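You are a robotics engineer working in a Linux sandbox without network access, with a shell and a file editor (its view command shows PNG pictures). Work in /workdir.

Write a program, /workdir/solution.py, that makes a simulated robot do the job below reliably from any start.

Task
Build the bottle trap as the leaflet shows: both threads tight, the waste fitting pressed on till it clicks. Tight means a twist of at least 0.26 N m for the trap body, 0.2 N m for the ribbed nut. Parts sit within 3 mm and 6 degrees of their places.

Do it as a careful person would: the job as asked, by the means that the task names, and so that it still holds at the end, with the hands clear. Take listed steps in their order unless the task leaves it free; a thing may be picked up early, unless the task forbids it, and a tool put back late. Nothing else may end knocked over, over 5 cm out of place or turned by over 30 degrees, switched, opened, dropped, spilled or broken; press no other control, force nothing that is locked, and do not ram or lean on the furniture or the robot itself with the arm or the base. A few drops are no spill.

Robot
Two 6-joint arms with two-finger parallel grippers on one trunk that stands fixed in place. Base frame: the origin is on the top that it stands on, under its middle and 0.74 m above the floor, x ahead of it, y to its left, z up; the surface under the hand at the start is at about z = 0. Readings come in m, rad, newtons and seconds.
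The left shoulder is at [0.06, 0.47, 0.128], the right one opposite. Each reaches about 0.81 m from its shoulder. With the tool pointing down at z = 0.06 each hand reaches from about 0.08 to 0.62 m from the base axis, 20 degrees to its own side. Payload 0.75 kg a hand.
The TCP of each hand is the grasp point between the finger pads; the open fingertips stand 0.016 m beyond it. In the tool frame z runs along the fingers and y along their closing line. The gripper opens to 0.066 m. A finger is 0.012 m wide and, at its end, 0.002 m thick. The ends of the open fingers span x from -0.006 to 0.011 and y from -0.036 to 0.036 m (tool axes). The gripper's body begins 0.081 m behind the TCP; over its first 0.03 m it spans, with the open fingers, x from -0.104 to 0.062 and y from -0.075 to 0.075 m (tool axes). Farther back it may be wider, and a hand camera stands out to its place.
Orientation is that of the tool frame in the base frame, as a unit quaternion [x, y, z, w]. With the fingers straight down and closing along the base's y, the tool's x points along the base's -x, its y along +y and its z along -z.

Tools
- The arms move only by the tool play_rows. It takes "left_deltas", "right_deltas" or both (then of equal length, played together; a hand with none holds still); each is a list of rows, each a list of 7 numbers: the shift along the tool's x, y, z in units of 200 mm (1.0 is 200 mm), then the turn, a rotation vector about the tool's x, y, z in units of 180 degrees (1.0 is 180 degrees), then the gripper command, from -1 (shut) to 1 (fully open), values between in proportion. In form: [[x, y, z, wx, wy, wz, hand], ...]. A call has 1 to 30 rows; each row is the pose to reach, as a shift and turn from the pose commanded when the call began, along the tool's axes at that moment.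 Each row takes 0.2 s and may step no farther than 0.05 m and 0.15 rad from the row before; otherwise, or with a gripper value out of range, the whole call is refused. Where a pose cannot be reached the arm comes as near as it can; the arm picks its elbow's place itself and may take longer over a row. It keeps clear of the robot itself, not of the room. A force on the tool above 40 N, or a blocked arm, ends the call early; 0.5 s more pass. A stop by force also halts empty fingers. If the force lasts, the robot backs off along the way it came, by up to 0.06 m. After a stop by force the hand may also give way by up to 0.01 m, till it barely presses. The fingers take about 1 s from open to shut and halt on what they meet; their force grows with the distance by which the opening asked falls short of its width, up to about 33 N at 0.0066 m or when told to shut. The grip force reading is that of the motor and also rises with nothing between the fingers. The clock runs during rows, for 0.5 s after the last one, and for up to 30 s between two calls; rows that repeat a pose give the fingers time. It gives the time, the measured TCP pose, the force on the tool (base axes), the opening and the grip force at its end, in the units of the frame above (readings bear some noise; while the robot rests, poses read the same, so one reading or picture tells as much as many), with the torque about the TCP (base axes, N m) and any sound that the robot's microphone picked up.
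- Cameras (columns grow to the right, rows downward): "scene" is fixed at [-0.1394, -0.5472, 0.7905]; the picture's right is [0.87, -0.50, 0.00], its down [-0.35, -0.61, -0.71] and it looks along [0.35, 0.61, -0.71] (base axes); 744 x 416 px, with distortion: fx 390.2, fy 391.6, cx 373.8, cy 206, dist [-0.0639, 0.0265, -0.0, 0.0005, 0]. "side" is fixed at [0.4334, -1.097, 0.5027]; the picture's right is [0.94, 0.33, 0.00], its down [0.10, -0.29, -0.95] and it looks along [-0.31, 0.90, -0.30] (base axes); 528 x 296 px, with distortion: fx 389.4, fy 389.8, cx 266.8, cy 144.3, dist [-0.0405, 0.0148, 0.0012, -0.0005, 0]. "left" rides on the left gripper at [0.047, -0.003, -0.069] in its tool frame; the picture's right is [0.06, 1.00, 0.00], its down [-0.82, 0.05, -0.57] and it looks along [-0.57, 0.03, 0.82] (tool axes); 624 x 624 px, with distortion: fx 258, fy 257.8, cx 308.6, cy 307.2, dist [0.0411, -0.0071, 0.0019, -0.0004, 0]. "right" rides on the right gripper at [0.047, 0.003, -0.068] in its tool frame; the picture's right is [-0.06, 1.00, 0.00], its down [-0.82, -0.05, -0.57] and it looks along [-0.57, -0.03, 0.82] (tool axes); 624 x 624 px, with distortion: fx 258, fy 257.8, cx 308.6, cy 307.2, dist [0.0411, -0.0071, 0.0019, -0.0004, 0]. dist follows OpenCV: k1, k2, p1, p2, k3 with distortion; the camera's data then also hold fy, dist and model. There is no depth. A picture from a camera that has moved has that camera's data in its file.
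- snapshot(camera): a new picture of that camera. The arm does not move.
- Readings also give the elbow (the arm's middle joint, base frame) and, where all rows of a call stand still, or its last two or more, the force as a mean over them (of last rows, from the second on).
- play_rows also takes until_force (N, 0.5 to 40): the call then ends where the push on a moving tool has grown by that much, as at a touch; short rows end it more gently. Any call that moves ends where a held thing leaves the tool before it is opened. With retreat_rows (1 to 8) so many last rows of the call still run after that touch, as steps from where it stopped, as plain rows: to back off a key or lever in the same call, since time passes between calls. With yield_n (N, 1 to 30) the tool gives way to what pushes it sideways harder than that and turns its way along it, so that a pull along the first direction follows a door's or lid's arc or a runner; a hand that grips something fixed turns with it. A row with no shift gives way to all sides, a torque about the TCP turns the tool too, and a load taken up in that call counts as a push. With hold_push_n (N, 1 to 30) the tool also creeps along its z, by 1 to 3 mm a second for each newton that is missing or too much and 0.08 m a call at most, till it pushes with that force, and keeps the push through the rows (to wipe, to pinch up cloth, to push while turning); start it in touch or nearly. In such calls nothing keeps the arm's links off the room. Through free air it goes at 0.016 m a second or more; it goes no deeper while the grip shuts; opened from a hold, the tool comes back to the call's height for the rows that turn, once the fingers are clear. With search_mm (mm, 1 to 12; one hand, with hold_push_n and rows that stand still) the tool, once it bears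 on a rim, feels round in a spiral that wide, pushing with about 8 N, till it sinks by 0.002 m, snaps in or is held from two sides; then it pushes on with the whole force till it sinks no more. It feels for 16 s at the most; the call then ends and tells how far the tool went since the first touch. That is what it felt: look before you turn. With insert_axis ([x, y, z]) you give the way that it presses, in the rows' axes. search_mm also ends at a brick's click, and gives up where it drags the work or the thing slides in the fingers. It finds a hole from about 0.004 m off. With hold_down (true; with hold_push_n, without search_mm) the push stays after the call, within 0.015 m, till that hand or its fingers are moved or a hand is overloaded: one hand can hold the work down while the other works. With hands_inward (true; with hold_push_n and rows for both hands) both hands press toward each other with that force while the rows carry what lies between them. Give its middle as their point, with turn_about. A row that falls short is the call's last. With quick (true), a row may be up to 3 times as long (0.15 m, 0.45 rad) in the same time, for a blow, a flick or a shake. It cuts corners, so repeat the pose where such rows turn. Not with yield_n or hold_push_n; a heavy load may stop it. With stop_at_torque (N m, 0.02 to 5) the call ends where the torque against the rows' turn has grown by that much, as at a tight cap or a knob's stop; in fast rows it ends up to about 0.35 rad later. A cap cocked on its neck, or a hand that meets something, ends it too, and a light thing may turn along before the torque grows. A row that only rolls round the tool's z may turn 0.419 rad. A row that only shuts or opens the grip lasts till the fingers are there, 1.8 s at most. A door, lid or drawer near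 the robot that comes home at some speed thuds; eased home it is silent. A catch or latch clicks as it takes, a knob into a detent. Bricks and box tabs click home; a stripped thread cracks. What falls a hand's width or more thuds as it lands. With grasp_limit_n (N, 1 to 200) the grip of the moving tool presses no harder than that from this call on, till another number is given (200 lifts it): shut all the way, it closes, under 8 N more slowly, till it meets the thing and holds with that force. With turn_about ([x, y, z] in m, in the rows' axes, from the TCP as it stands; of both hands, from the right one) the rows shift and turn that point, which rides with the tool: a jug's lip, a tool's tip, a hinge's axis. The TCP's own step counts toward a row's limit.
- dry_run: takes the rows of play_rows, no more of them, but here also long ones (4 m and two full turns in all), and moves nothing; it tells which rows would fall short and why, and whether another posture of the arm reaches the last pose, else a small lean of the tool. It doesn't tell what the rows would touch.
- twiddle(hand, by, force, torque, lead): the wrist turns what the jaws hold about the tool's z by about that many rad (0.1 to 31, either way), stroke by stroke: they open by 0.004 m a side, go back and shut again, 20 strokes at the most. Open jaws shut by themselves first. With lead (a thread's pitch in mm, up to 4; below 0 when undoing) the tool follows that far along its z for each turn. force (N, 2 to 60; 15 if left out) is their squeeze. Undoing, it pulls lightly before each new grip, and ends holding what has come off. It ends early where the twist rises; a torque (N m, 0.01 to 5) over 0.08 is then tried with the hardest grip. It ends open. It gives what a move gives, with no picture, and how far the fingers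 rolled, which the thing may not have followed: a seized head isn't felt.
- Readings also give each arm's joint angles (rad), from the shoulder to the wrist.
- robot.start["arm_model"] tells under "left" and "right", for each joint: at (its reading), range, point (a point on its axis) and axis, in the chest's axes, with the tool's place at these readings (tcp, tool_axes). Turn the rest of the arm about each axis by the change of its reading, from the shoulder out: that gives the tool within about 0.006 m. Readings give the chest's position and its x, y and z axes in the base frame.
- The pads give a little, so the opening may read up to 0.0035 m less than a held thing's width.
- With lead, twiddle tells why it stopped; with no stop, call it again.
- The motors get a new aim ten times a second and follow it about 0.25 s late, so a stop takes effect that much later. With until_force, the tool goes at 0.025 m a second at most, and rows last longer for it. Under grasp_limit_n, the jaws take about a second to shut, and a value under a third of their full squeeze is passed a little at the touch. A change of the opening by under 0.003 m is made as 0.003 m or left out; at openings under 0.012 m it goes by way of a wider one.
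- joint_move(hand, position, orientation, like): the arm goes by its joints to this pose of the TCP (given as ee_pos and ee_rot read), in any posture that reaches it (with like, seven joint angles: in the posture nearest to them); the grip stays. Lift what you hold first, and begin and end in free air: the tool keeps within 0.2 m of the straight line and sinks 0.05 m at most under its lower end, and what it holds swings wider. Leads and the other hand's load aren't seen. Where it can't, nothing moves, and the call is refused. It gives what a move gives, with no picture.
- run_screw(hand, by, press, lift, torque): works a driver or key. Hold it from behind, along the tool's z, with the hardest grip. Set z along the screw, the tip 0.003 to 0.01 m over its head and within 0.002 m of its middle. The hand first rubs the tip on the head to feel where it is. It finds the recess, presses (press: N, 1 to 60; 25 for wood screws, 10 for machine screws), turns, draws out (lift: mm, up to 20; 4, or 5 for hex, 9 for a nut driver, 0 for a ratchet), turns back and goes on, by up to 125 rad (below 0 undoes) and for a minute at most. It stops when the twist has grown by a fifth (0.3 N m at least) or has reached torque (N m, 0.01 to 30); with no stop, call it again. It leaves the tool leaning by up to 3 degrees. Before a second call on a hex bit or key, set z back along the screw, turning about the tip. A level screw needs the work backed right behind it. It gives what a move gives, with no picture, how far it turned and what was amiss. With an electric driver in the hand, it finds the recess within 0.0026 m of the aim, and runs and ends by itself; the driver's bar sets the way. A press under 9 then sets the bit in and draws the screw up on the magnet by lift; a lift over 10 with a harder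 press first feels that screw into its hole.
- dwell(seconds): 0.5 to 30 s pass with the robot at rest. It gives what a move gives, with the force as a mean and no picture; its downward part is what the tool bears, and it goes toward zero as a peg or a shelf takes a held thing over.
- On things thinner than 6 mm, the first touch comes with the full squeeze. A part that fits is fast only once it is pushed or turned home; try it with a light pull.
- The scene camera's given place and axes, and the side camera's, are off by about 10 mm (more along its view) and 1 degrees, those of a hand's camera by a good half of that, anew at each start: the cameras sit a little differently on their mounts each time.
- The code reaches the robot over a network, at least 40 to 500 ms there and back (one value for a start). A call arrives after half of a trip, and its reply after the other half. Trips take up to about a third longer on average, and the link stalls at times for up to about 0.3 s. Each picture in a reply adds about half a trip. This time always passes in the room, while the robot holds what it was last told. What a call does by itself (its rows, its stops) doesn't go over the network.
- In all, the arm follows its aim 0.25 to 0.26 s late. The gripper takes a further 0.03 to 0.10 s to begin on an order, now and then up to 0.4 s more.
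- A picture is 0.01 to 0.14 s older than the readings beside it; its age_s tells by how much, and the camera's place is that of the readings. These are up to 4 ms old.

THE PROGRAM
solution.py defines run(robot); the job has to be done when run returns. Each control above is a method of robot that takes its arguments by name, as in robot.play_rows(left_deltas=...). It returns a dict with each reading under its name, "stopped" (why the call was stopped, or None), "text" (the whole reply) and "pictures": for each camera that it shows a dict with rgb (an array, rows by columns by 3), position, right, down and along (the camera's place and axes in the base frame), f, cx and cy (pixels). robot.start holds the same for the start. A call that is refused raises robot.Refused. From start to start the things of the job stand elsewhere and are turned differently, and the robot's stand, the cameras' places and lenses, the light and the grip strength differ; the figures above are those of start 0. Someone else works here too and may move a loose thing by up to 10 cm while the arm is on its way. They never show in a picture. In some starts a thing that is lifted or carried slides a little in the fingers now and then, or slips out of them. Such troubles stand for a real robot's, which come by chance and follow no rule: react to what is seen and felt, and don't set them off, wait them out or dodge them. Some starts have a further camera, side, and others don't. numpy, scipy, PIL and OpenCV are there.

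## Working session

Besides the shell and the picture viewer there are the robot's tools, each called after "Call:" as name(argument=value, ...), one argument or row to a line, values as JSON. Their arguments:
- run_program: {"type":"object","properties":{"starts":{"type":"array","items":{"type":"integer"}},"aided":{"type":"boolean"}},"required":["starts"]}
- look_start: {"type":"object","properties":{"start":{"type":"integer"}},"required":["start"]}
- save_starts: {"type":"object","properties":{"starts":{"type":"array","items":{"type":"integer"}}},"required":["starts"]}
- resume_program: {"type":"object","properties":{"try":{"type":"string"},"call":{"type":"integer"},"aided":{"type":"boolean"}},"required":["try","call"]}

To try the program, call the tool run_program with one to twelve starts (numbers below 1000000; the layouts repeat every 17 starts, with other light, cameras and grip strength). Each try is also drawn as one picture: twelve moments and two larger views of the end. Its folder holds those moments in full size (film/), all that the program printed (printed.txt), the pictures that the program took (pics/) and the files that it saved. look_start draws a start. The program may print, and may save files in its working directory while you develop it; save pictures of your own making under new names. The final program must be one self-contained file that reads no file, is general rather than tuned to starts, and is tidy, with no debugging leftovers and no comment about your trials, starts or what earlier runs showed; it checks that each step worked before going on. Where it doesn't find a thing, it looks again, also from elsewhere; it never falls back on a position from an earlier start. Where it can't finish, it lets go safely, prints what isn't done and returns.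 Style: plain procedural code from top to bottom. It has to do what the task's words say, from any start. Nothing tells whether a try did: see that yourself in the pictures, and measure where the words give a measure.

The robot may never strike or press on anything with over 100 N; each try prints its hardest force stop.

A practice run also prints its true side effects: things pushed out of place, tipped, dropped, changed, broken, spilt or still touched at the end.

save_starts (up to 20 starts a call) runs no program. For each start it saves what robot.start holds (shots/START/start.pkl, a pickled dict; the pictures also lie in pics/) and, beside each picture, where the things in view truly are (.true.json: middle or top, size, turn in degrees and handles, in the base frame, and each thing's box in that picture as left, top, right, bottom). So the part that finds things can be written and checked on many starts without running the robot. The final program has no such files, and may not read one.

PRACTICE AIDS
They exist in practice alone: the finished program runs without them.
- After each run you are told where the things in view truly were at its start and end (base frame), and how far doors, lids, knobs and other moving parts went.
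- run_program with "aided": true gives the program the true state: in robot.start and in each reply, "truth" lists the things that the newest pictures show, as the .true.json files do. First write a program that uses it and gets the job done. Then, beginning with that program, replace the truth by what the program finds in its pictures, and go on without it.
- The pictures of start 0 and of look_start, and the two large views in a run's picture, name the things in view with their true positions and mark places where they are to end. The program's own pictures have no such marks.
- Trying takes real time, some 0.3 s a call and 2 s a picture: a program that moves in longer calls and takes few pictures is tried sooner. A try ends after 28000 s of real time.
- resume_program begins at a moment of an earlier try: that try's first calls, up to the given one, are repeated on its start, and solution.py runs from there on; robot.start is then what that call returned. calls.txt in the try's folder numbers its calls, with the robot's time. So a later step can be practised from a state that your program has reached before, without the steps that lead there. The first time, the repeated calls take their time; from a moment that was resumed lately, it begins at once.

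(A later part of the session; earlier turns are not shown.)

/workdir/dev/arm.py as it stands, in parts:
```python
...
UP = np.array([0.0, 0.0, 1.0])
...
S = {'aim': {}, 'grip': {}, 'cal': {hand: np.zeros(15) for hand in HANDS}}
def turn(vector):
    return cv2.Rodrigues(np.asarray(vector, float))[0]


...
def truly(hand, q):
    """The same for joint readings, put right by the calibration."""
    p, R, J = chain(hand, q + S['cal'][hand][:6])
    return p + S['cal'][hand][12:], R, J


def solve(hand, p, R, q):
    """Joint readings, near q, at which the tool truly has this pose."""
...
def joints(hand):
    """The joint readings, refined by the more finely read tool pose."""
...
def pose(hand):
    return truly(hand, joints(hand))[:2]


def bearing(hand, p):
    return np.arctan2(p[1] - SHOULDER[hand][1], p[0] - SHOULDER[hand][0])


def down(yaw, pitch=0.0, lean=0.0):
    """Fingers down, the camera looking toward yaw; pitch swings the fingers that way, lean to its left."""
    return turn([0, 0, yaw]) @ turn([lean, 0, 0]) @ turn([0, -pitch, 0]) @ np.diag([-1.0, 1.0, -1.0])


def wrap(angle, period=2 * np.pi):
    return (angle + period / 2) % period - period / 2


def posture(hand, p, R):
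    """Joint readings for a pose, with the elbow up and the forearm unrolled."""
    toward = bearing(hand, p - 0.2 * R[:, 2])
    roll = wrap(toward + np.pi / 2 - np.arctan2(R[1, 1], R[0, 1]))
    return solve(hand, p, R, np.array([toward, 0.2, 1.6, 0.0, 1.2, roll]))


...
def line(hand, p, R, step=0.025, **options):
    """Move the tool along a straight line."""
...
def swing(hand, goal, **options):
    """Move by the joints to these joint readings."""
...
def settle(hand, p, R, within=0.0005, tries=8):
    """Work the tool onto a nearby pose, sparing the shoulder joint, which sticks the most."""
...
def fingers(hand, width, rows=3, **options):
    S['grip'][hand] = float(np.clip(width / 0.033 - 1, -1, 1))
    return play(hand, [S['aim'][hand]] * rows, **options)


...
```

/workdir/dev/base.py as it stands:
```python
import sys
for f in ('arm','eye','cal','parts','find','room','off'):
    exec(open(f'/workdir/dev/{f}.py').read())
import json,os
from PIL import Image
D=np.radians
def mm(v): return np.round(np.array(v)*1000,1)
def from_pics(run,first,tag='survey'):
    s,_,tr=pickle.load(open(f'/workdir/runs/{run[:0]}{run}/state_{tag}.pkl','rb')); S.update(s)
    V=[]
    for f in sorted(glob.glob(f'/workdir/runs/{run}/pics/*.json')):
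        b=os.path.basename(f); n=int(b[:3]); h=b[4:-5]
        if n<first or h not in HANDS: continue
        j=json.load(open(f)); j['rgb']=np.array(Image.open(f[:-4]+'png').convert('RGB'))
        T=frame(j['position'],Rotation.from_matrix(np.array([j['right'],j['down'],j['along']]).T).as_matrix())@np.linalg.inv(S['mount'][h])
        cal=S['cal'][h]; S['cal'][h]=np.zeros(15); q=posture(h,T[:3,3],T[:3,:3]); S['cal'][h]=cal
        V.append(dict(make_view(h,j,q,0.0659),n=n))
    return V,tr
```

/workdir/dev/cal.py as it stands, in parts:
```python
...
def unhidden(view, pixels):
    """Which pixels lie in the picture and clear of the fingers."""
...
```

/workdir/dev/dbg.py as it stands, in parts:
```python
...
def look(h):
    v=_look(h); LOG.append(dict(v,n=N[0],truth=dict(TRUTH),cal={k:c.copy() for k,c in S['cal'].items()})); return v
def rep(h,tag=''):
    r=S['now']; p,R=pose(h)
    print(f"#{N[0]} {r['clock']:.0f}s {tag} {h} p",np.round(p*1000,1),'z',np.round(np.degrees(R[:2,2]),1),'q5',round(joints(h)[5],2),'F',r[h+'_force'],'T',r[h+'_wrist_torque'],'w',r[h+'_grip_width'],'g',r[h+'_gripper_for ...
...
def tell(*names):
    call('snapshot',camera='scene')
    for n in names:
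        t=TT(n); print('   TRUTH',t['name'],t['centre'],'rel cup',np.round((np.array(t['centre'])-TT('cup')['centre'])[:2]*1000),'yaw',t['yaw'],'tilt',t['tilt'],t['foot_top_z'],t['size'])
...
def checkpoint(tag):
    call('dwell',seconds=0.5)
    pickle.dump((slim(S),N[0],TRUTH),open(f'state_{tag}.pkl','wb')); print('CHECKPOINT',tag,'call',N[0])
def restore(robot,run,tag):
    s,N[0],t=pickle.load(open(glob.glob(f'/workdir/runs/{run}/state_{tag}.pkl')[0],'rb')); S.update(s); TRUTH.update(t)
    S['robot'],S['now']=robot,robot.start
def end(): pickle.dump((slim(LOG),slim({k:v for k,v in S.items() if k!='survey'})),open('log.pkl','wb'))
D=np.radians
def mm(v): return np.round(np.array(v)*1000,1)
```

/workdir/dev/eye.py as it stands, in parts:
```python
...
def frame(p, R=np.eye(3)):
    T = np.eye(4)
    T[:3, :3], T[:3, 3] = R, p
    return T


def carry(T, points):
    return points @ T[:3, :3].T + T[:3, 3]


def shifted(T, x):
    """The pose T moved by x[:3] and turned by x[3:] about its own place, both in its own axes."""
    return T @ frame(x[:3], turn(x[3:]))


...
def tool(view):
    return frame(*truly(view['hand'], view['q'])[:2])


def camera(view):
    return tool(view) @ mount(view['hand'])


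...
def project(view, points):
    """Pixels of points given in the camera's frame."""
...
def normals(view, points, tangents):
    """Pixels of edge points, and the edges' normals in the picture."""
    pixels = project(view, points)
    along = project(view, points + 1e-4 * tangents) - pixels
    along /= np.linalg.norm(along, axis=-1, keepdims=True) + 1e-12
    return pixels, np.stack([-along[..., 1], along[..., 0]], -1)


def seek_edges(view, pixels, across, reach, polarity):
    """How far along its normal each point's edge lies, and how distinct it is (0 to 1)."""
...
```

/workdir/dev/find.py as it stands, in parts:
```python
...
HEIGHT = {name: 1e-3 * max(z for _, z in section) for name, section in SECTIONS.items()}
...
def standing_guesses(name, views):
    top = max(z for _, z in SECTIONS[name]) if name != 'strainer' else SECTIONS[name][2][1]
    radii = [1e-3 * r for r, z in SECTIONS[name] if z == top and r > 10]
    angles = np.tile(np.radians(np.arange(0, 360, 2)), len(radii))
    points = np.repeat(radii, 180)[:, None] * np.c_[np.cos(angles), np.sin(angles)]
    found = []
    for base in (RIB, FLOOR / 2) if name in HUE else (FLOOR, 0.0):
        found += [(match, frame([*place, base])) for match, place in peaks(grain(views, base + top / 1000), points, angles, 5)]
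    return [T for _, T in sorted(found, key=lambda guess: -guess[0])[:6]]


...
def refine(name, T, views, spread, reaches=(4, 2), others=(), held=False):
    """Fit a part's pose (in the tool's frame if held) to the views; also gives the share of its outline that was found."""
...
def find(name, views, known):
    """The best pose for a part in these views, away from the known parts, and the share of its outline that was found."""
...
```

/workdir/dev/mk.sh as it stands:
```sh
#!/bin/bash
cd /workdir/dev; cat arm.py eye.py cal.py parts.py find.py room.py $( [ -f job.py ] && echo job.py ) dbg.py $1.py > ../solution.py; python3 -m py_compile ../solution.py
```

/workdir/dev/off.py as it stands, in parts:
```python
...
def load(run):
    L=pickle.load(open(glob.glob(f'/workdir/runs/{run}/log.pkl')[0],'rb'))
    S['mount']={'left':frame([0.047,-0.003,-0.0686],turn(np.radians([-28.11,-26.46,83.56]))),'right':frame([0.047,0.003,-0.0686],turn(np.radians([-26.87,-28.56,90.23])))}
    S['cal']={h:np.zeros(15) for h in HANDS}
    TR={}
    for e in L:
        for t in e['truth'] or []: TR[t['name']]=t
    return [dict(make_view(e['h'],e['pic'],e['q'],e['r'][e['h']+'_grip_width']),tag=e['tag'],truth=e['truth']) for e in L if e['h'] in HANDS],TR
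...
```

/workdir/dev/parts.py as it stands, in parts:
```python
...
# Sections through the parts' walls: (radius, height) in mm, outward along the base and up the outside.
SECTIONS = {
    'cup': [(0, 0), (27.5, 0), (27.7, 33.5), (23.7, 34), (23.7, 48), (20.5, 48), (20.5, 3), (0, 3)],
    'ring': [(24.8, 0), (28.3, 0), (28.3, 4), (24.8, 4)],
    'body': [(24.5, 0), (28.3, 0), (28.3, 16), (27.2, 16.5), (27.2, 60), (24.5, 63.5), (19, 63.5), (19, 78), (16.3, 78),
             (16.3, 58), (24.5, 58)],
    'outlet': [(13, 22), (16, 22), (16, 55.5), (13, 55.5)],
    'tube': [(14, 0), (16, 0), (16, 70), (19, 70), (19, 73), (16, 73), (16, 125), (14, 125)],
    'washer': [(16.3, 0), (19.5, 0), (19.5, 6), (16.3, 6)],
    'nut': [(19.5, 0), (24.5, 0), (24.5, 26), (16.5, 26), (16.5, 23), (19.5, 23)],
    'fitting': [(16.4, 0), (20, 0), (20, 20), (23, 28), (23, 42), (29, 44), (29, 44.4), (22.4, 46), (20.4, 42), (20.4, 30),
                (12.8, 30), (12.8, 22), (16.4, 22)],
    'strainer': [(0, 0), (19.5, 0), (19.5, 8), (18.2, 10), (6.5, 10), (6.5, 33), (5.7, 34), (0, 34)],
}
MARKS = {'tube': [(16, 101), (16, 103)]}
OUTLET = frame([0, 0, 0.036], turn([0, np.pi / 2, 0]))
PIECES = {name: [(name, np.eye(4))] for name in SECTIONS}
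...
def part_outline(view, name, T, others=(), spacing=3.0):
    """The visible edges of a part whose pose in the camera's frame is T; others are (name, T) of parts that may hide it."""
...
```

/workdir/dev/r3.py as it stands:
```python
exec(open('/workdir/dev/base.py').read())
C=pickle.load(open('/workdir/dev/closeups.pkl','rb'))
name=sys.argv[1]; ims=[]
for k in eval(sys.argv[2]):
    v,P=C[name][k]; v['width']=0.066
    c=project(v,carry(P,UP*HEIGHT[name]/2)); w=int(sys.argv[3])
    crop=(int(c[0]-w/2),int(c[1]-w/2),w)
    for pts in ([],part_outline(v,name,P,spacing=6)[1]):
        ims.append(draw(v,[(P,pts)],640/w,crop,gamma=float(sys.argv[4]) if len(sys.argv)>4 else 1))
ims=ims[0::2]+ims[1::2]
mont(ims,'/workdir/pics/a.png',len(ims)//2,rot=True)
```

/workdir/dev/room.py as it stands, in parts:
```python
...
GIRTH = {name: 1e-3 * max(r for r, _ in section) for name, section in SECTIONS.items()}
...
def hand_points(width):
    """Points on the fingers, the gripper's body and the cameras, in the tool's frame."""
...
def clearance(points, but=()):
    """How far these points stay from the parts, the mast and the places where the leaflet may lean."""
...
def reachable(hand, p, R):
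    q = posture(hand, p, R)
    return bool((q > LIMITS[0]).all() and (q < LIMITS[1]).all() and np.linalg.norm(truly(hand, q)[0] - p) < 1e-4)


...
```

View /workdir/pics/a.png

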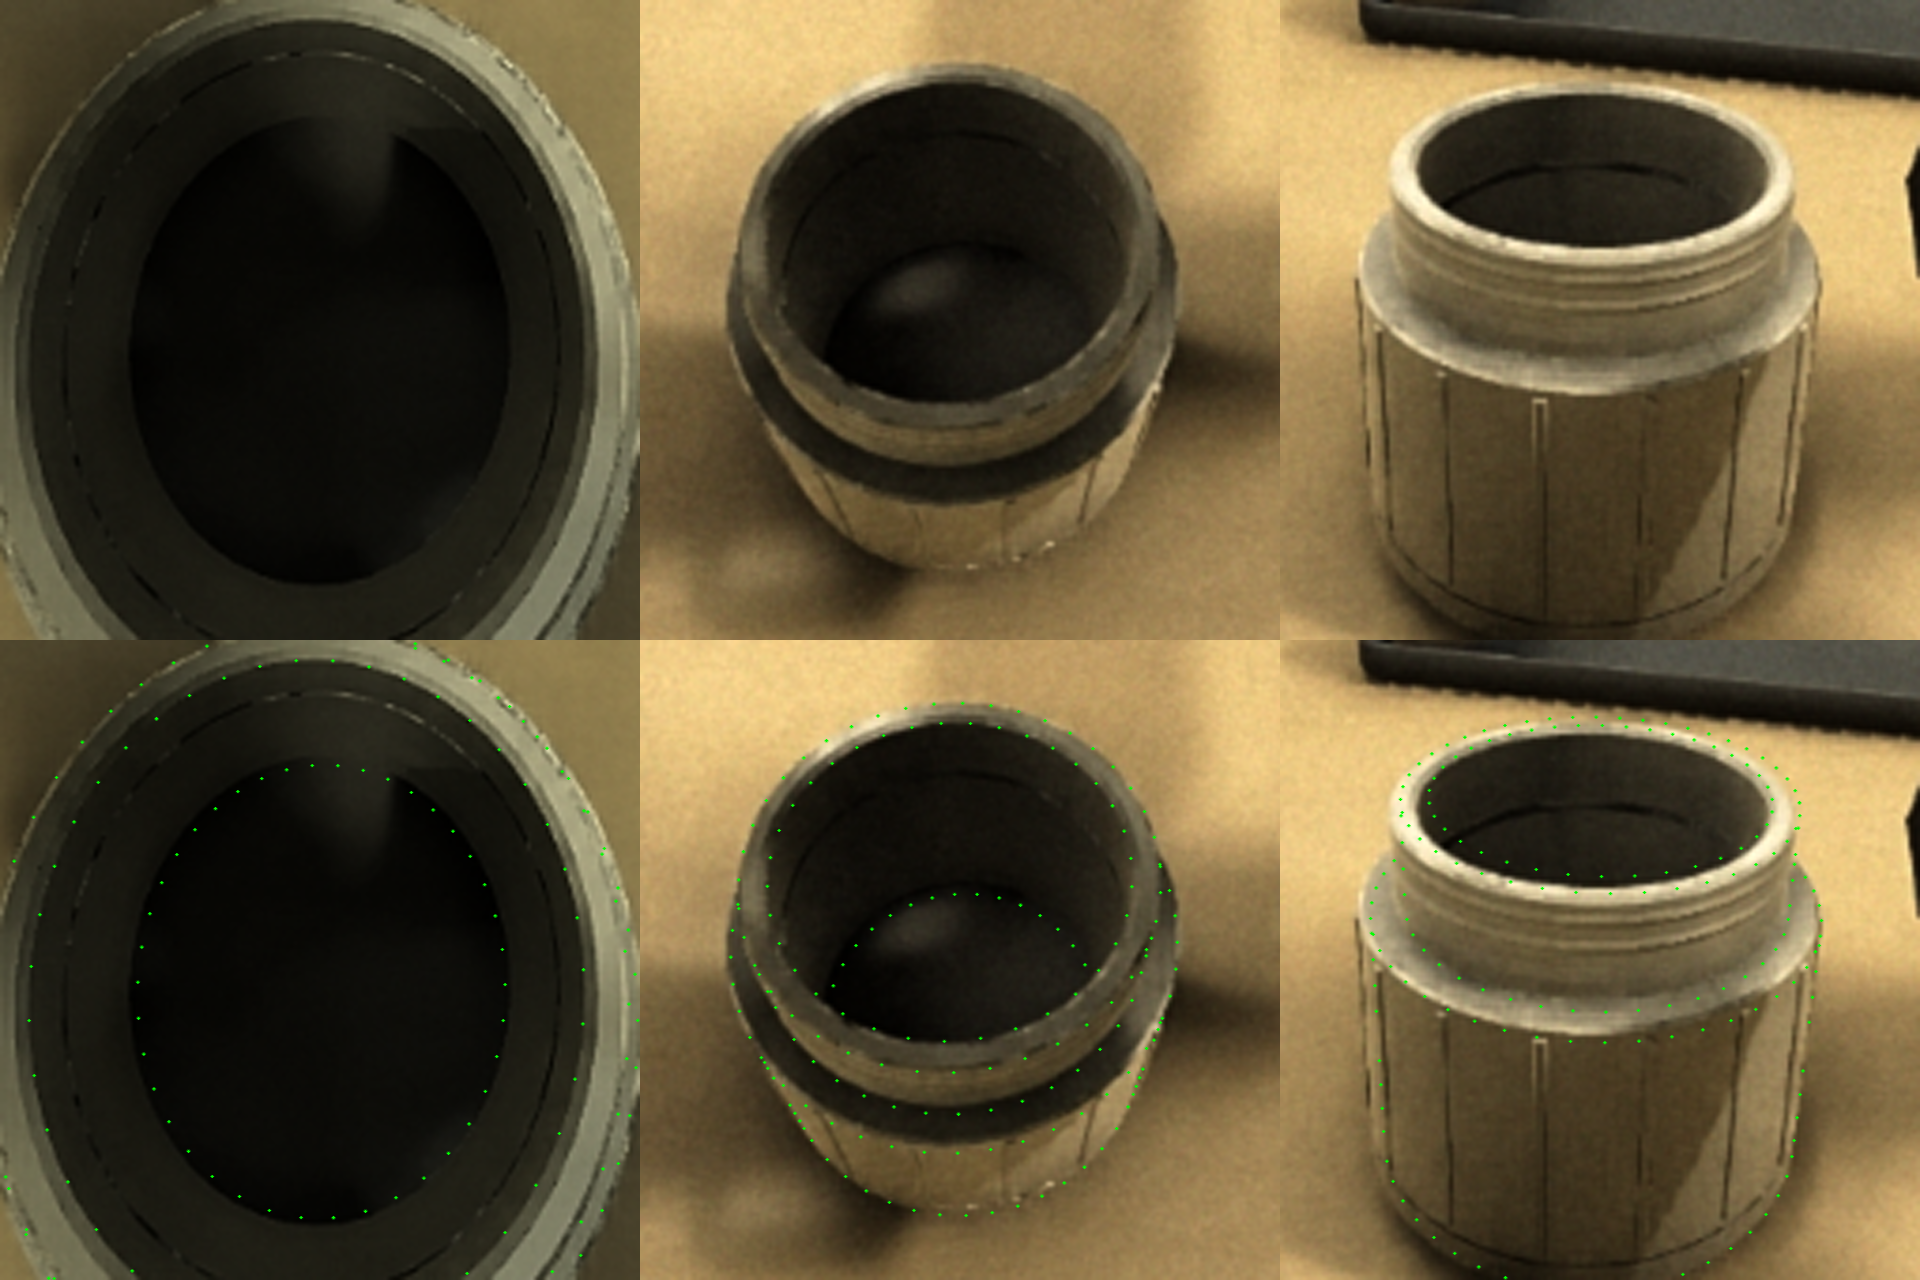

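```bash
cd /workdir; cat > dev/r4.py <<'E'
exec(open('/workdir/dev/base.py').read())
C={}
for g,run in enumerate(('014_start5','014_start16')):
    V,tr=from_pics(run,130)
    if run=='014_start5': V+=pickle.load(open('/workdir/runs/015_start5/log.pkl','rb'))[0]
    V+=S['survey'][0]
    for name in SECTIONS:
        if name=='outlet': continue
        T=S['things'][name]; top=T[:3,3]+UP*HEIGHT[name]
        for v in V:
            if np.linalg.norm(tool(v)[:3,3]-top)<(0.055 if name not in('cup','nut') else 0.13):
                unhidden(v,np.zeros((1,2)))
                C.setdefault(name,[]).append((dict(rgb=v['rgb'],lens=v['lens'],free=v['free'],hand=v['hand'],width=0.066),np.linalg.inv(camera(v))@T,g))
pickle.dump(C,open('/workdir/dev/raw.pkl','wb'))
E
python3 dev/r4.py
cat > dev/r5.py <<'E'
exec(open('/workdir/dev/base.py').read())
C=pickle.load(open('/workdir/dev/raw.pkl','rb'))
def fitsec(name,start=None,fixz=()):
    if start: SECTIONS[name]=start
    items=C[name]; sec0=np.array(SECTIONS[name],float); n=len(sec0); m=len(items)
    x=np.zeros(2*n+6+3*m)
    sp=np.r_[np.full(2*n,1.5),[2,2,0.7]*2,np.full(3*m,0.5)]
    for k in range(n):
        if sec0[k,0]==0: sp[2*k]=1e-3
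        if sec0[k,1] in (0,sec0[:,1].max()): sp[2*k+1]=0.05
    for reach in (5,4,3,2,2,1.5,1.5,1.5):
        sec=sec0+x[:2*n].reshape(-1,2); sec[sec0[:,0]==0,0]=0; SECTIONS[name]=[tuple(c) for c in sec]; S['solid']={}
        H=np.diag(sp**-2.); gv=-x/sp**2; stat=np.zeros((n,3)); poses=[]
        for i,(v,P0,g) in enumerate(items):
            ig=slice(2*n+3*g,2*n+3*g+3); iv=slice(2*n+6+3*i,2*n+9+3*i)
            P=shifted(P0,np.r_[(x[ig]+x[iv])/1000,0,0,0]); poses.append((v,P))
            _,pts,tan,_=part_outline(v,'barrel' if name=='body' else name,P,[('outlet',P@OUTLET)] if name=='body' else [],spacing=2)
            if len(pts)<10: continue
            px,nn=normals(v,carry(P,pts),tan@P[:3,:3].T); sh,cl=seek_edges(v,px,nn,reach,0)
            rz=np.c_[np.hypot(*pts[:,:2].T),pts[:,2]]*1000; er=np.c_[pts[:,:2]/rz[:,:1]*1000,0*sh]
            def d(e): return ((project(v,carry(P,pts+1e-5*e))-px)*nn).sum(1)*100
            J=np.zeros((len(pts),len(x))); J[:,ig]=J[:,iv]=np.array([d(e) for e in np.eye(3)]).T
            dr,dz=d(er),d(UP)
            w=np.roll(sec,-1,0)-sec; t=np.clip(((rz[:,None]-sec)*w).sum(-1)/(w*w).sum(-1),0,1)
            dist=np.linalg.norm(rz[:,None]-sec-t[...,None]*w,axis=-1); k=dist.argmin(1); t=t[np.arange(len(k)),k]; ar=np.arange(len(k))
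            for kk,ww in ((k,1-t),((k+1)%n,t)):
                J[ar,2*kk]+=ww*dr; J[ar,2*kk+1]+=ww*dz
                np.add.at(stat,kk,np.c_[ww,ww*cl/(1+(sh/1.2)**4),ww*cl])
            sc=max(0.6,reach/3); wt=cl/(1+(sh/sc)**2)**2/sc**2/6
            H+=J.T@(J*wt[:,None]); gv+=J.T@(sh*wt)
        x=x+np.linalg.solve(H,gv)
    sd=np.sqrt(np.diag(np.linalg.inv(H)))
    print(name,'share',round(stat[:,1].sum()/stat[:,0].sum(),3),'offs',x[2*n:2*n+6],'view sd',x[2*n+6:].reshape(-1,3).std(0))
    for k in range(n): print('    ',sec0[k],'->',sec[k].round(1),'sd',sd[2*k:2*k+2].round(1),'n',int(stat[k,0]),'share',round(stat[k,1]/(stat[k,0]+1e-9),2))
    return poses
if __name__=='__main__':
    out={}
    out['cup']=fitsec('cup',[(0,0),(26,0),(27.5,3),(27.5,36),(23.7,36),(23.7,47),(23,48),(21.3,48),(20.5,47),(20.5,6),(0,6)])
    for name in ('ring','body','tube','washer','nut','fitting','strainer'): out[name]=fitsec(name)
    pickle.dump(out,open('/workdir/dev/closeups.pkl','wb')); pickle.dump(SECTIONS,open('/workdir/dev/sec.pkl','wb'))
E
python3 dev/r5.py; sed -i "s|^C=pickle.load(open('/workdir/dev/closeups.pkl','rb'))|C=pickle.load(open('/workdir/dev/closeups.pkl','rb')); SECTIONS.update(pickle.load(open('/workdir/dev/sec.pkl','rb')))|" dev/r2.py dev/r3.py; python3 dev/r2.py cup body tube fitting | sed 's/np.float64//g'
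```

```text
cup share 0.732 offs [ 0.06 -0.02 -0.07  0.29 -0.64 -0.54] view sd [0.35 0.33 0.13]
     [0. 0.] -> [0. 0.] sd [0. 0.] n 0 share 0.0
     [26.  0.] -> [25.8 -0. ] sd [0.3 0. ] n 69 share 0.58
     [27.5  3. ] -> [28.4  3.7] sd [0.1 0.4] n 1017 share 0.79
     [27.5 36. ] -> [27.9 35.7] sd [0.  0.3] n 2437 share 0.74
     [23.7 36. ] -> [24.  35.7] sd [0.1 0.3] n 774 share 0.7
     [23.7 47. ] -> [23.7 47.7] sd [0.  0.3] n 2344 share 0.67
     [23. 48.] -> [23. 48.] sd [0.7 0. ] n 76 share 0.73
     [21.3 48. ] -> [22.4 48. ] sd [0.4 0. ] n 89 share 0.76
     [20.5 47. ] -> [21.  46.6] sd [0.1 0.4] n 493 share 0.89
     [20.5  6. ] -> [21.   5.4] sd [0.1 0.4] n 1138 share 0.75
     [0. 6.] -> [0. 6.] sd [0.  1.5] n 0 share 0.0
ring share 0.701 offs [ 0.53  0.34 -0.36  0.33 -0.06 -0.66] view sd [0.23 0.43 0.13]
     [24.8  0. ] -> [25.2  0. ] sd [0.1 0. ] n 926 share 0.65
     [28.3  0. ] -> [27.6  0. ] sd [0.1 0. ] n 153 share 0.89
     [28.3  4. ] -> [28.6  4. ] sd [0.1 0. ] n 1487 share 0.67
     [24.8  4. ] -> [24.7  3.9] sd [0.1 0. ] n 1290 share 0.76
body share 0.64 offs [-0.15  0.57 -1.21  0.19  0.25 -0.85] view sd [0.32 0.41 0.17]
     [24.5  0. ] -> [24.7  0. ] sd [0.1 0. ] n 384 share 0.61
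     [28.3  0. ] -> [28.7  0. ] sd [0.1 0. ] n 482 share 0.83
     [28.3 16. ] -> [28.9 17. ] sd [0.1 0.2] n 565 share 0.8
     [27.2 16.5] -> [28.3 16.1] sd [0.1 0.2] n 680 share 0.75
     [27.2 60. ] -> [28.1 58.7] sd [0.1 0.2] n 1175 share 0.71
     [24.5 63.5] -> [24.7 64.6] sd [0.1 0.1] n 1233 share 0.21
     [19.  63.5] -> [19.4 63.4] sd [0.1 0.1] n 460 share 0.63
     [19. 78.] -> [19.4 78. ] sd [0.1 0. ] n 1357 share 0.64
     [16.3 78. ] -> [16.4 77.9] sd [0. 0.] n 1068 share 0.81
     [16.3 58. ] -> [16.5 58.2] sd [0.1 0.2] n 548 share 0.68
     [24.5 58. ] -> [24.5 58. ] sd [1.5 1.5] n 0 share 0.0
tube share 0.687 offs [ 0.08 -0.   -0.39 -0.01 -0.22  0.38] view sd [0.27 0.32 0.15]
     [14.  0.] -> [13.3 -0. ] sd [0.1 0. ] n 295 share 0.66
     [16.  0.] -> [16.3 -0. ] sd [0.1 0. ] n 751 share 0.69
     [16. 70.] -> [16.1 70. ] sd [0.1 1.5] n 248 share 0.79
     [19. 70.] -> [18.9 69.8] sd [0.1 0.3] n 287 share 0.69
     [19. 73.] -> [19.2 72.3] sd [0.1 0.1] n 597 share 0.78
     [16. 73.] -> [16.2 72.4] sd [0.1 0.2] n 960 share 0.76
     [ 16. 125.] -> [ 16.1 125. ] sd [0. 0.] n 1813 share 0.7
     [ 14. 125.] -> [ 13.6 125. ] sd [0.1 0. ] n 922 share 0.5
washer share 0.813 offs [ 1.08 -0.08 -0.53  0.5  -0.83 -0.35] view sd [0.33 0.37 0.14]
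     [16.3  0. ] -> [17.3  0. ] sd [0.1 0. ] n 681 share 0.84
     [19.5  0. ] -> [19.1  0. ] sd [0.1 0. ] n 462 share 0.87
     [19.5  6. ] -> [19.5  6. ] sd [0. 0.] n 1574 share 0.8
     [16.3  6. ] -> [16.5  5.9] sd [0. 0.] n 1290 share 0.8
nut share 0.74 offs [ 0.27 -0.22  0.05  0.6  -0.94 -0.21] view sd [0.26 0.11 0.18]
     [19.5  0. ] -> [20.4  0. ] sd [0.1 0. ] n 376 share 0.68
     [24.5  0. ] -> [24.4  0. ] sd [0.1 0. ] n 793 share 0.61
     [24.5 26. ] -> [24.7 26. ] sd [0. 0.] n 1349 share 0.81
     [16.5 26. ] -> [16.5 25.9] sd [0. 0.] n 827 share 0.83
     [16.5 23. ] -> [17.6 22.4] sd [0.2 0.2] n 269 share 0.58
     [19.5 23. ] -> [19.5 23. ] sd [1.5 1.5] n 0 share 0.0
fitting share 0.766 offs [0.2  0.21 1.53 0.   0.   0.  ] view sd [0.15 0.14 0.09]
     [16.4  0. ] -> [16.7  0. ] sd [0.1 0. ] n 249 share 0.72
     [20.  0.] -> [20.2  0. ] sd [0.1 0. ] n 366 share 0.55
     [20. 20.] -> [20. 20.] sd [0.2 0.9] n 80 share 0.71
     [23. 28.] -> [23.3 29. ] sd [0.2 0.9] n 90 share 0.75
     [23. 42.] -> [24.3 41.9] sd [0.7 1.5] n 10 share 0.65
     [29. 44.] -> [28.9 43. ] sd [0.1 0.2] n 306 share 0.73
     [29.  44.4] -> [29.2 44.3] sd [0.1 0.1] n 1841 share 0.79
     [22.4 46. ] -> [22.6 46. ] sd [0. 0.] n 1414 share 0.82
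     [20.4 42. ] -> [20.3 40.1] sd [0.2 0.6] n 146 share 0.64
     [20.4 30. ] -> [20.5 30.2] sd [0.1 0.1] n 805 share 0.78
     [12.8 30. ] -> [13.  29.8] sd [0.  0.1] n 613 share 0.93
     [12.8 22. ] -> [13.2 21.2] sd [0.1 0.3] n 342 share 0.48
     [16.4 22. ] -> [16.4 22. ] sd [1.5 1.5] n 0 share 0.0
strainer share 0.713 offs [-0.55  0.24  0.26  0.    0.    0.  ] view sd [0.21 0.18 0.17]
     [0. 0.] -> [ 0. -0.] sd [0. 0.] n 0 share 0.0
     [19.5  0. ] -> [19.5  0. ] sd [0.1 0. ] n 441 share 0.44
     [19.5  8. ] -> [19.   7.2] sd [0.2 0.9] n 423 share 0.66
     [18.2 10. ] -> [18.2  9.9] sd [0.1 0.2] n 891 share 0.77
     [ 6.5 10. ] -> [ 6.5 10.5] sd [0.1 0.3] n 311 share 0.8
     [ 6.5 33. ] -> [ 6.4 31.9] sd [0.1 0.7] n 283 share 0.84
     [ 5.7 34. ] -> [ 5.8 34. ] sd [0.1 0. ] n 306 share 0.8
     [ 0. 34.] -> [ 0. 34.] sd [0. 0.] n 0 share 0.0
cup [((21.0), (46.8), (0.41)), ((21.0), (5.4), (0.26)), ((23.8), (47.6), (0.26)), ((20.8), (6.4), (0.24)), ((28.2), (34.2), (0.21)), ((27.8), (36.2), (0.2)), ((24.0), (35.8), (0.18)), ((22.8), (43.6), (0.17)), ((21.6), (35.8), (0.17)), ((28.4), (3.6), (0.17)), ((24.4), (38.0), (0.17)), ((20.8), (34.6), (0.16)), ((24.8), (39.8), (0.16)), ((23.8), (34.6), (0.16)), ((25.8), (44.0), (0.15)), ((23.4), (33.2), (0.15))]
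body [((16.4), (77.8), (0.4)), ((19.6), (78.0), (0.27)), ((28.4), (57.8), (0.26)), ((26.8), (61.8), (0.2)), ((16.4), (58.4), (0.19)), ((17.2), (78.6), (0.17)), ((17.0), (79.2), (0.16)), ((18.2), (76.8), (0.15)), ((20.0), (76.2), (0.15)), ((16.0), (79.8), (0.15)), ((28.8), (0.4), (0.14)), ((16.4), (65.0), (0.14)), ((19.2), (75.8), (0.14)), ((14.6), (80.4), (0.14)), ((16.8), (64.2), (0.14)), ((19.2), (73.6), (0.13))]
tube [((13.0), (124.2), (0.32)), ((16.2), (125.0), (0.24)), ((14.2), (125.4), (0.23)), ((16.4), (100.4), (0.18)), ((19.2), (72.2), (0.17)), ((15.2), (124.4), (0.17)), ((16.2), (103.0), (0.16)), ((16.4), (122.4), (0.15)), ((15.6), (126.2), (0.14)), ((19.4), (70.8), (0.14)), ((16.6), (73.2), (0.14)), ((19.4), (73.8), (0.14)), ((15.2), (99.2), (0.13)), ((14.8), (121.2), (0.13)), ((14.0), (127.4), (0.11)), ((16.0), (69.6), (0.11))]
fitting [((22.6), (46.0), (0.41)), ((29.2), (44.4), (0.41)), ((13.0), (29.8), (0.37)), ((20.4), (42.0), (0.31)), ((20.4), (30.4), (0.22)), ((20.8), (28.6), (0.16)), ((13.0), (21.6), (0.14)), ((12.0), (34.4), (0.14)), ((18.8), (44.0), (0.12)), ((21.6), (25.6), (0.12))]
```

View /workdir/pics/a.png

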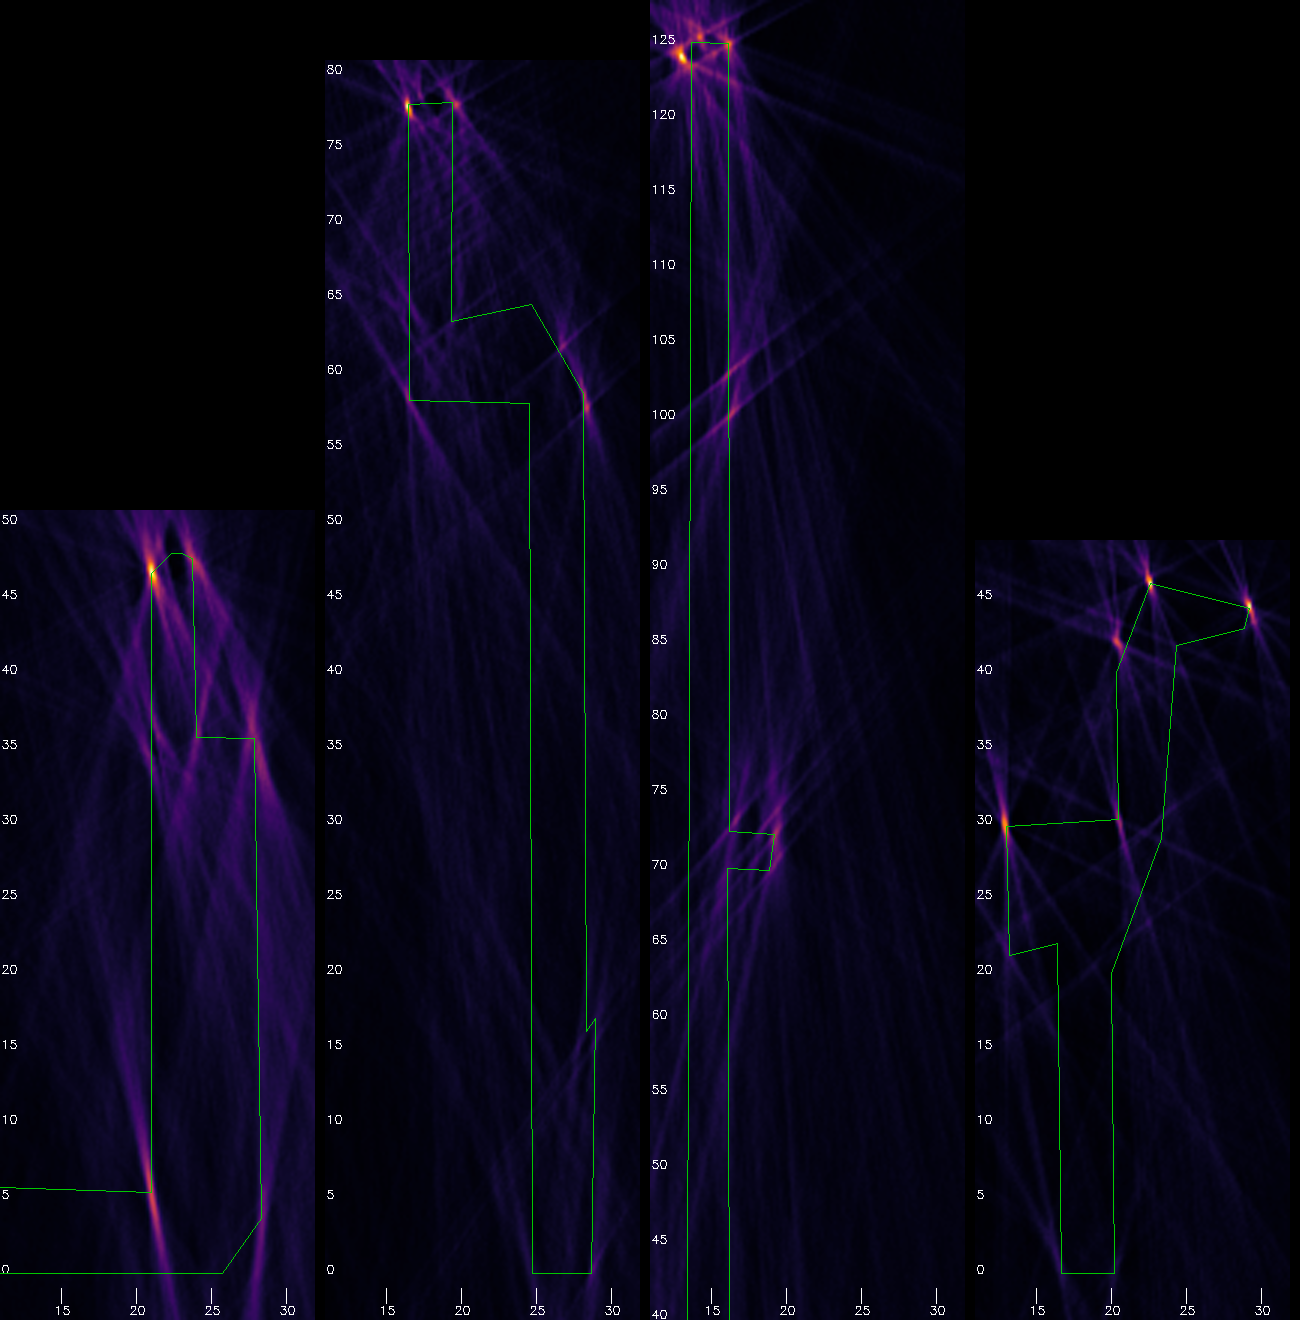

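```bash
cd /workdir; python3 - <<'E'
import re
s=open('dev/parts.py').read()
a=s.index("SECTIONS = {"); b=s.index("OUTLET =")
s=s[:a]+'''SECTIONS = {
    'cup': [(0, 0), (25.8, 0), (28.2, 3.7), (28, 35.8), (24, 35.8), (23.8, 47.8), (21, 46.9), (21, 5.4), (0, 5.4)],
    'ring': [(24.9, 0), (28.3, 0), (28.5, 4), (24.7, 4)],
    'body': [(24.6, 0), (28.6, 0), (28.6, 16.5), (28.1, 17), (28.1, 58), (26.6, 62), (19.3, 63.5), (19.3, 78), (16.4, 78),
             (16.4, 58), (24.6, 58)],
    'outlet': [(13, 22), (16, 22), (16, 55.5), (13, 55.5)],
    'tube': [(13.1, 0), (16.1, 0), (16.1, 69.8), (19, 69.8), (19, 72.5), (16.1, 72.5), (16.1, 125), (13.1, 124.4)],
    'washer': [(16.9, 0), (19.3, 0), (19.5, 6), (16.5, 6)],
    'nut': [(20.2, 0), (24.5, 0), (24.6, 26), (16.5, 26), (17, 22.4), (20.2, 22.4)],
    'fitting': [(16.6, 0), (20.1, 0), (20.1, 20), (23.2, 29), (23.4, 42), (29, 43), (29.1, 44.3), (22.6, 46), (20.4, 42),
                (20.4, 30), (13, 30), (13, 22), (16.4, 22)],
    'strainer': [(0, 0), (19.5, 0), (19.5, 8), (18.2, 10), (6.5, 10), (6.5, 33), (5.8, 34), (0, 34)],
}
MARKS = {'tube': [(16.1, 100.5), (16.1, 103)]}
'''+s[b:]
open('dev/parts.py','w').write(s)
s=open('dev/find.py').read()
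s=s.replace("if z == top and r > 10]","if abs(z - top) < 1.8 and r > 10]")
open('dev/find.py','w').write(s)
E
python3 - <<'E'
import json,glob,numpy as np
for s in range(17):
    T={}
    for f in glob.glob(f'/workdir/shots/{s}/pics/*.true.json'):
        for t in json.load(open(f))['things']: T[t['name']]=t
    c=np.array(T['sediment cup']['centre'][:2])
    def gap(p):
        g=[]
        for n in ('trap parts tray','waste parts tray'):
            t=T[n]; a=np.radians(t['yaw']); d=p-np.array(t['centre'][:2]); l=np.abs([d@[np.cos(a),np.sin(a)],d@[-np.sin(a),np.cos(a)]])-[0.1,0.135]
            g.append(np.linalg.norm(np.maximum(l,0)))
        return np.round(np.array(g)*1000)
    print(s,c,'reach L/R',np.round([np.hypot(c[0]-.06,c[1]-y) for y in(.47,-.47)],3),'tray gap',gap(c),'at(.16,0)',gap(np.array([.16,0])),{n.split()[-1]:T[n]['centre'][:2] for n in ('dip tube','trap body','waste fitting')})
E
```

```text
0 [0.134 0.016] reach L/R [0.46  0.492] tray gap [113. 135.] at(.16,0) [132. 116.] {'tube': [0.245, 0.207], 'body': [0.237, 0.322], 'fitting': [0.221, -0.172]}Traceback (most recent call last):
  File "<stdin>", line 13, in <module>
  File "<stdin>", line 10, in gap
KeyError: 'trap parts tray'
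```

```bash
cd /workdir; python3 - <<'E'
import json,glob,numpy as np
for s in range(17):
    T={}
    for f in glob.glob(f'/workdir/shots/{s}/pics/*.true.json'):
        for t in json.load(open(f))['things']: T[t['name']]=t
    if 'sediment cup' not in T: print(s,'no cup'); continue
    c=np.array(T['sediment cup']['centre'][:2])
    def gap(p):
        g=[]
        for n in ('trap parts tray','waste parts tray'):
            if n not in T: continue
            t=T[n]; a=np.radians(t['yaw']); d=p-np.array(t['centre'][:2]); l=np.abs([d@[np.cos(a),np.sin(a)],d@[-np.sin(a),np.cos(a)]])-[0.1,0.135]
            g.append(np.linalg.norm(np.maximum(l,0)))
        return np.round(np.array(g)*1000)
    print(s,c,'reach L/R',np.round([np.hypot(c[0]-.06,c[1]-y) for y in(.47,-.47)],3),'tray gap',gap(c),'at(.16,0)',gap(np.array([.16,0])),{n.split()[-1]:T[n]['centre'][:2] for n in ('dip tube','trap body','waste fitting') if n in T})
E
```

```text
0 [0.134 0.016] reach L/R [0.46  0.492] tray gap [113. 135.] at(.16,0) [132. 116.] {'tube': [0.245, 0.207], 'body': [0.237, 0.322], 'fitting': [0.221, -0.172]}
1 [0.13  0.022] reach L/R [0.453 0.497] tray gap [156.] at(.16,0) [127.] {'tube': [0.266, 0.191], 'body': [0.173, 0.246], 'fitting': [0.199, -0.183]}
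2 [0.132 0.015] reach L/R [0.461 0.49 ] tray gap [ 72. 136.] at(.16,0) [ 98. 117.] {'tube': [0.011, 0.236], 'body': [0.16, 0.254], 'fitting': [0.152, -0.178]}
3 [ 0.106 -0.006] reach L/R [0.478 0.466] tray gap [100. 151.] at(.16,0) [103. 159.] {'tube': [0.171, 0.171], 'body': [0.223, 0.265], 'fitting': [0.244, -0.23]}
4 [ 0.113 -0.007] reach L/R [0.48  0.466] tray gap [110. 129.] at(.16,0) [111. 142.] {'tube': [0.249, 0.251], 'body': [0.172, 0.242], 'fitting': [0.159, -0.194]}
5 [0.101 0.011] reach L/R [0.461 0.483] tray gap [120. 148.] at(.16,0) [137. 122.] {'tube': [0.213, 0.241], 'body': [0.132, 0.262], 'fitting': [0.158, -0.183]}
6 [0.152 0.042] reach L/R [0.438 0.52 ] tray gap [155. 126.] at(.16,0) [112. 169.] {'tube': [0.098, -0.276], 'body': [-0.004, -0.268], 'fitting': [0.129, 0.218]}
7 [0.102 0.025] reach L/R [0.447 0.497] tray gap [133.] at(.16,0) [120.] {'tube': [0.138, 0.171], 'body': [0.148, 0.317], 'fitting': [0.195, -0.185]}
8 [ 0.183 -0.007] reach L/R [0.493 0.479] tray gap [138. 176.] at(.16,0) [134. 164.] {'tube': [0.125, -0.174], 'body': [0.054, -0.246], 'fitting': [0.077, 0.202]}
9 [0.109 0.034] reach L/R [0.439 0.506] tray gap [122. 155.] at(.16,0) [162. 116.] {'tube': [0.194, 0.188], 'body': [0.24, 0.295], 'fitting': [0.13, -0.15]}
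10 [0.1   0.007] reach L/R [0.465 0.479] tray gap [153.] at(.16,0) [147.] {'tube': [0.046, 0.304], 'body': [0.147, 0.274], 'fitting': [0.239, -0.19]}
11 [0.129 0.036] reach L/R [0.439 0.511] tray gap [177.] at(.16,0) [144.] {'tube': [0.169, 0.199], 'body': [0.175, 0.311], 'fitting': [0.217, -0.213]}
12 [0.13  0.019] reach L/R [0.456 0.494] tray gap [138. 148.] at(.16,0) [160. 133.] {'tube': [0.175, 0.189], 'body': [0.175, 0.336], 'fitting': [0.119, -0.158]}
13 [0.191 0.017] reach L/R [0.472 0.504] tray gap [169. 134.] at(.16,0) [150. 152.] {'tube': [0.258, -0.195], 'body': [0.16, -0.277], 'fitting': [0.136, 0.221]}
14 [0.108 0.023] reach L/R [0.45  0.495] tray gap [ 94. 137.] at(.16,0) [136. 105.] {'tube': [0.201, 0.276], 'body': [0.124, 0.274], 'fitting': [0.221, -0.231]}
15 [0.12  0.002] reach L/R [0.472 0.476] tray gap [135. 149.] at(.16,0) [149. 156.] {'tube': [0.212, 0.321], 'body': [0.139, 0.282], 'fitting': [0.219, -0.231]}
16 [0.128 0.032] reach L/R [0.443 0.507] tray gap [107. 151.] at(.16,0) [136. 118.] {'tube': [0.211, 0.203], 'body': [0.131, 0.267], 'fitting': [0.22, -0.148]}
```

```bash
cd /workdir; cat > dev/job.py <<'E'


# ---------------------------------------------------------------- taking and carrying

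def shell(name):
    """Points on a part's outside."""
    angles = np.radians(np.arange(0, 360, 30))
    return np.vstack([carry(inner, np.c_[GIRTH[piece] * np.cos(angles), GIRTH[piece] * np.sin(angles), np.full(12, z)])
                      for piece, inner in PIECES[name] for z in np.linspace(0, HEIGHT[piece], 6)])


def burden(hand):
    """Points on the hand and on what it holds, in the tool's frame."""
    points = hand_points(S['now'][hand + '_grip_width'])
    if hand in S['held']:
        name, T = S['held'][hand]
        points = np.vstack([points, carry(T, shell(name))])
    return points


def travel(hand, p, R):
    """Go up, across and down to a pose, as high as the things on the way call for."""
    p0, R0 = pose(hand)
    points, best = burden(hand), None
    for height in np.arange(min(p0[2], p[2]), 0.36, 0.015):
        ends = [np.r_[end[:2], max(end[2], height)] for end in (p0, p)]
        if best and not (reachable(hand, ends[0], R0) and reachable(hand, ends[1], R)):
            break
        a, b = solve(hand, ends[0], R0, joints(hand)), posture(hand, ends[1], R)
        swept = np.vstack([carry(frame(*truly(hand, q)[:2]), points) for q in np.linspace(a, b, 24)])
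        gap = min(clearance(swept), swept[:, 2].min() - 0.015, 0.025)
        if not best or gap > best[0] + 0.001:
            best = (gap, ends, b)
        if gap >= 0.025:
            break
    _, ends, b = best
    if ends[0][2] > p0[2]:
        line(hand, ends[0], R0)
    reply = swing(hand, b)
    return line(hand, p, R) if ends[1][2] > p[2] else reply


def around(name):
    return [(part, T) for part, T in S['things'].items() if part in PIECES and part != name]


def sight(hand, name, reaches=(12, 6, 3, 2)):
    """Look at a standing part and put its place right; gives the share of its outline that was found."""
    view = look(hand)
    others = around(name)
    if hand in S['held']:
        others.append((S['held'][hand][0], tool(view) @ S['held'][hand][1]))
    T, share = refine(name, S['things'][name], [view], [0.004, 0.004, 0.0005, 0, 0, 0.1 * (name == 'body')], reaches, others)
    print('   sight', name, mm(T[:3, 3]), 'moved', mm(T[:3, 3] - S['things'][name][:3, 3]), round(share, 2))
    S['things'][name] = T
    return share


def inspect(hand, spread=(0.002, 0.002, 0.002, 0.05, 0.05, 0)):
    """See how the part sits in the fingers; gives the share of its outline that was found."""
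    name, T = S['held'][hand]
    P, share = refine(name, T, [look(hand)], spread, (12, 6, 3, 2), held=True)
    print('   held', name, mm(P[:3, 3]), 'tilt', np.degrees(P[:2, 2]).round(1), 'moved', mm(P[:3, 3] - T[:3, 3]), round(share, 2))
    S['held'][hand] = name, P
    return share


def grasp_axes(hand, name, p, width, yaws, pitch=0.0):
    """The tool's axes for coming down on a place, with the most room round the hand."""
    def merit(yaw):
        R = down(bearing(hand, p) + yaw, pitch)
        points = carry(frame(p, R), hand_points(width))
        return min(*[clearance(points + UP * lift, [name]) for lift in (0, 0.03, 0.06)], 0.02) - 0.002 * abs(yaw)
    for yaw in sorted(yaws, key=merit, reverse=True):
        R = down(bearing(hand, p) + yaw, pitch)
        if reachable(hand, p, R):
            print('   yaw', round(np.degrees(yaw)), 'merit', round(merit(yaw), 4))
            return R


def take(hand, name, height, width, yaws=np.radians(np.arange(-120, 121, 10)), pitch=0.0, opening=0.066, forward=0.0):
    """Take a standing part, with the TCP this high above its base."""
    R = grasp_axes(hand, name, S['things'][name][:3, 3] + UP * height, opening, yaws, pitch)
    fingers(hand, opening)
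    travel(hand, S['things'][name][:3, 3] + UP * (HEIGHT[name] + 0.035), R)
    sight(hand, name)
    p = S['things'][name][:3, 3] + UP * height - R[:, 0] * forward
    line(hand, p + UP * 0.012, R)
    sight(hand, name, (6, 3, 2))
    p = S['things'][name][:3, 3] + UP * height - R[:, 0] * forward
    line(hand, p, R, 0.004)
    ok = settle(hand, p, R)
    print('   miss', mm(pose(hand)[0] - p), ok)
    T = np.linalg.inv(frame(*pose(hand))) @ S['things'].pop(name)
    T[1, 3] -= carry(T, UP * height)[1]
    S['held'][hand] = name, T
    fingers(hand, width, 6)
    rep(hand, 'shut')
    return p, R


def tool_for(hand, p, yaw=0.0, level=0.0):
    """The tool's pose that sets the held part upright, with its point at this level on p."""
    T = S['held'][hand][1]
    R = down(bearing(hand, p) + yaw)
    axis = R @ T[:3, 2]
    lean = np.cross(axis, UP)
    R = turn(lean * np.arctan2(np.linalg.norm(lean), axis[2]) / (np.linalg.norm(lean) + 1e-12)) @ R
    return p - R @ carry(T, UP * level), R


def let_go(hand, opening=0.066):
    name, T = S['held'].pop(hand)
    S['things'][name] = frame((frame(*pose(hand)) @ T)[:3, 3], turn([0, 0, np.arctan2(*(pose(hand)[1] @ T[:3, 0])[1::-1])]))
    fingers(hand, opening, 5)
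E
cat > dev/e4.py <<'E'
def run(robot):
  try:
    restore(robot,'014_start5','survey'); S['held']={}
    h='left'
    p,R=take(h,'cup',0.036,0.0)
    line(h,p+UP*0.015,R); inspect(h)
    p,R=tool_for(h,np.array([0.145,0,0.012]))
    line(h,p,R); rep(h); line(h,p-UP*0.013,R,0.003); rep(h,'down')
    let_go(h); S['things']['cup'][2,3]=0; line(h,p+UP*0.06,R); sight(h,'cup'); tell('cup')
    checkpoint('cup')
    tray=S['things'][h]; T=S['things']['ring']
    a=np.arctan2(tray[1,1],tray[0,1])-bearing(h,T[:3,3])
    p,R=take(h,'ring',0.013,0.056,[wrap(a+k*np.pi+d) for k in (0,1) for d in D([-30,-20,-10,0,10,20,30])],forward=0.003)
    look(h)
    for w in (0.053,):
        fingers(h,w); rep(h); look(h)
    line(h,p+UP*0.03,R,0.005); rep(h); inspect(h); tell('ring')
    checkpoint('ring_held')
  finally: end()
E
dev/mk.sh e4
```

```text
(no output)
```

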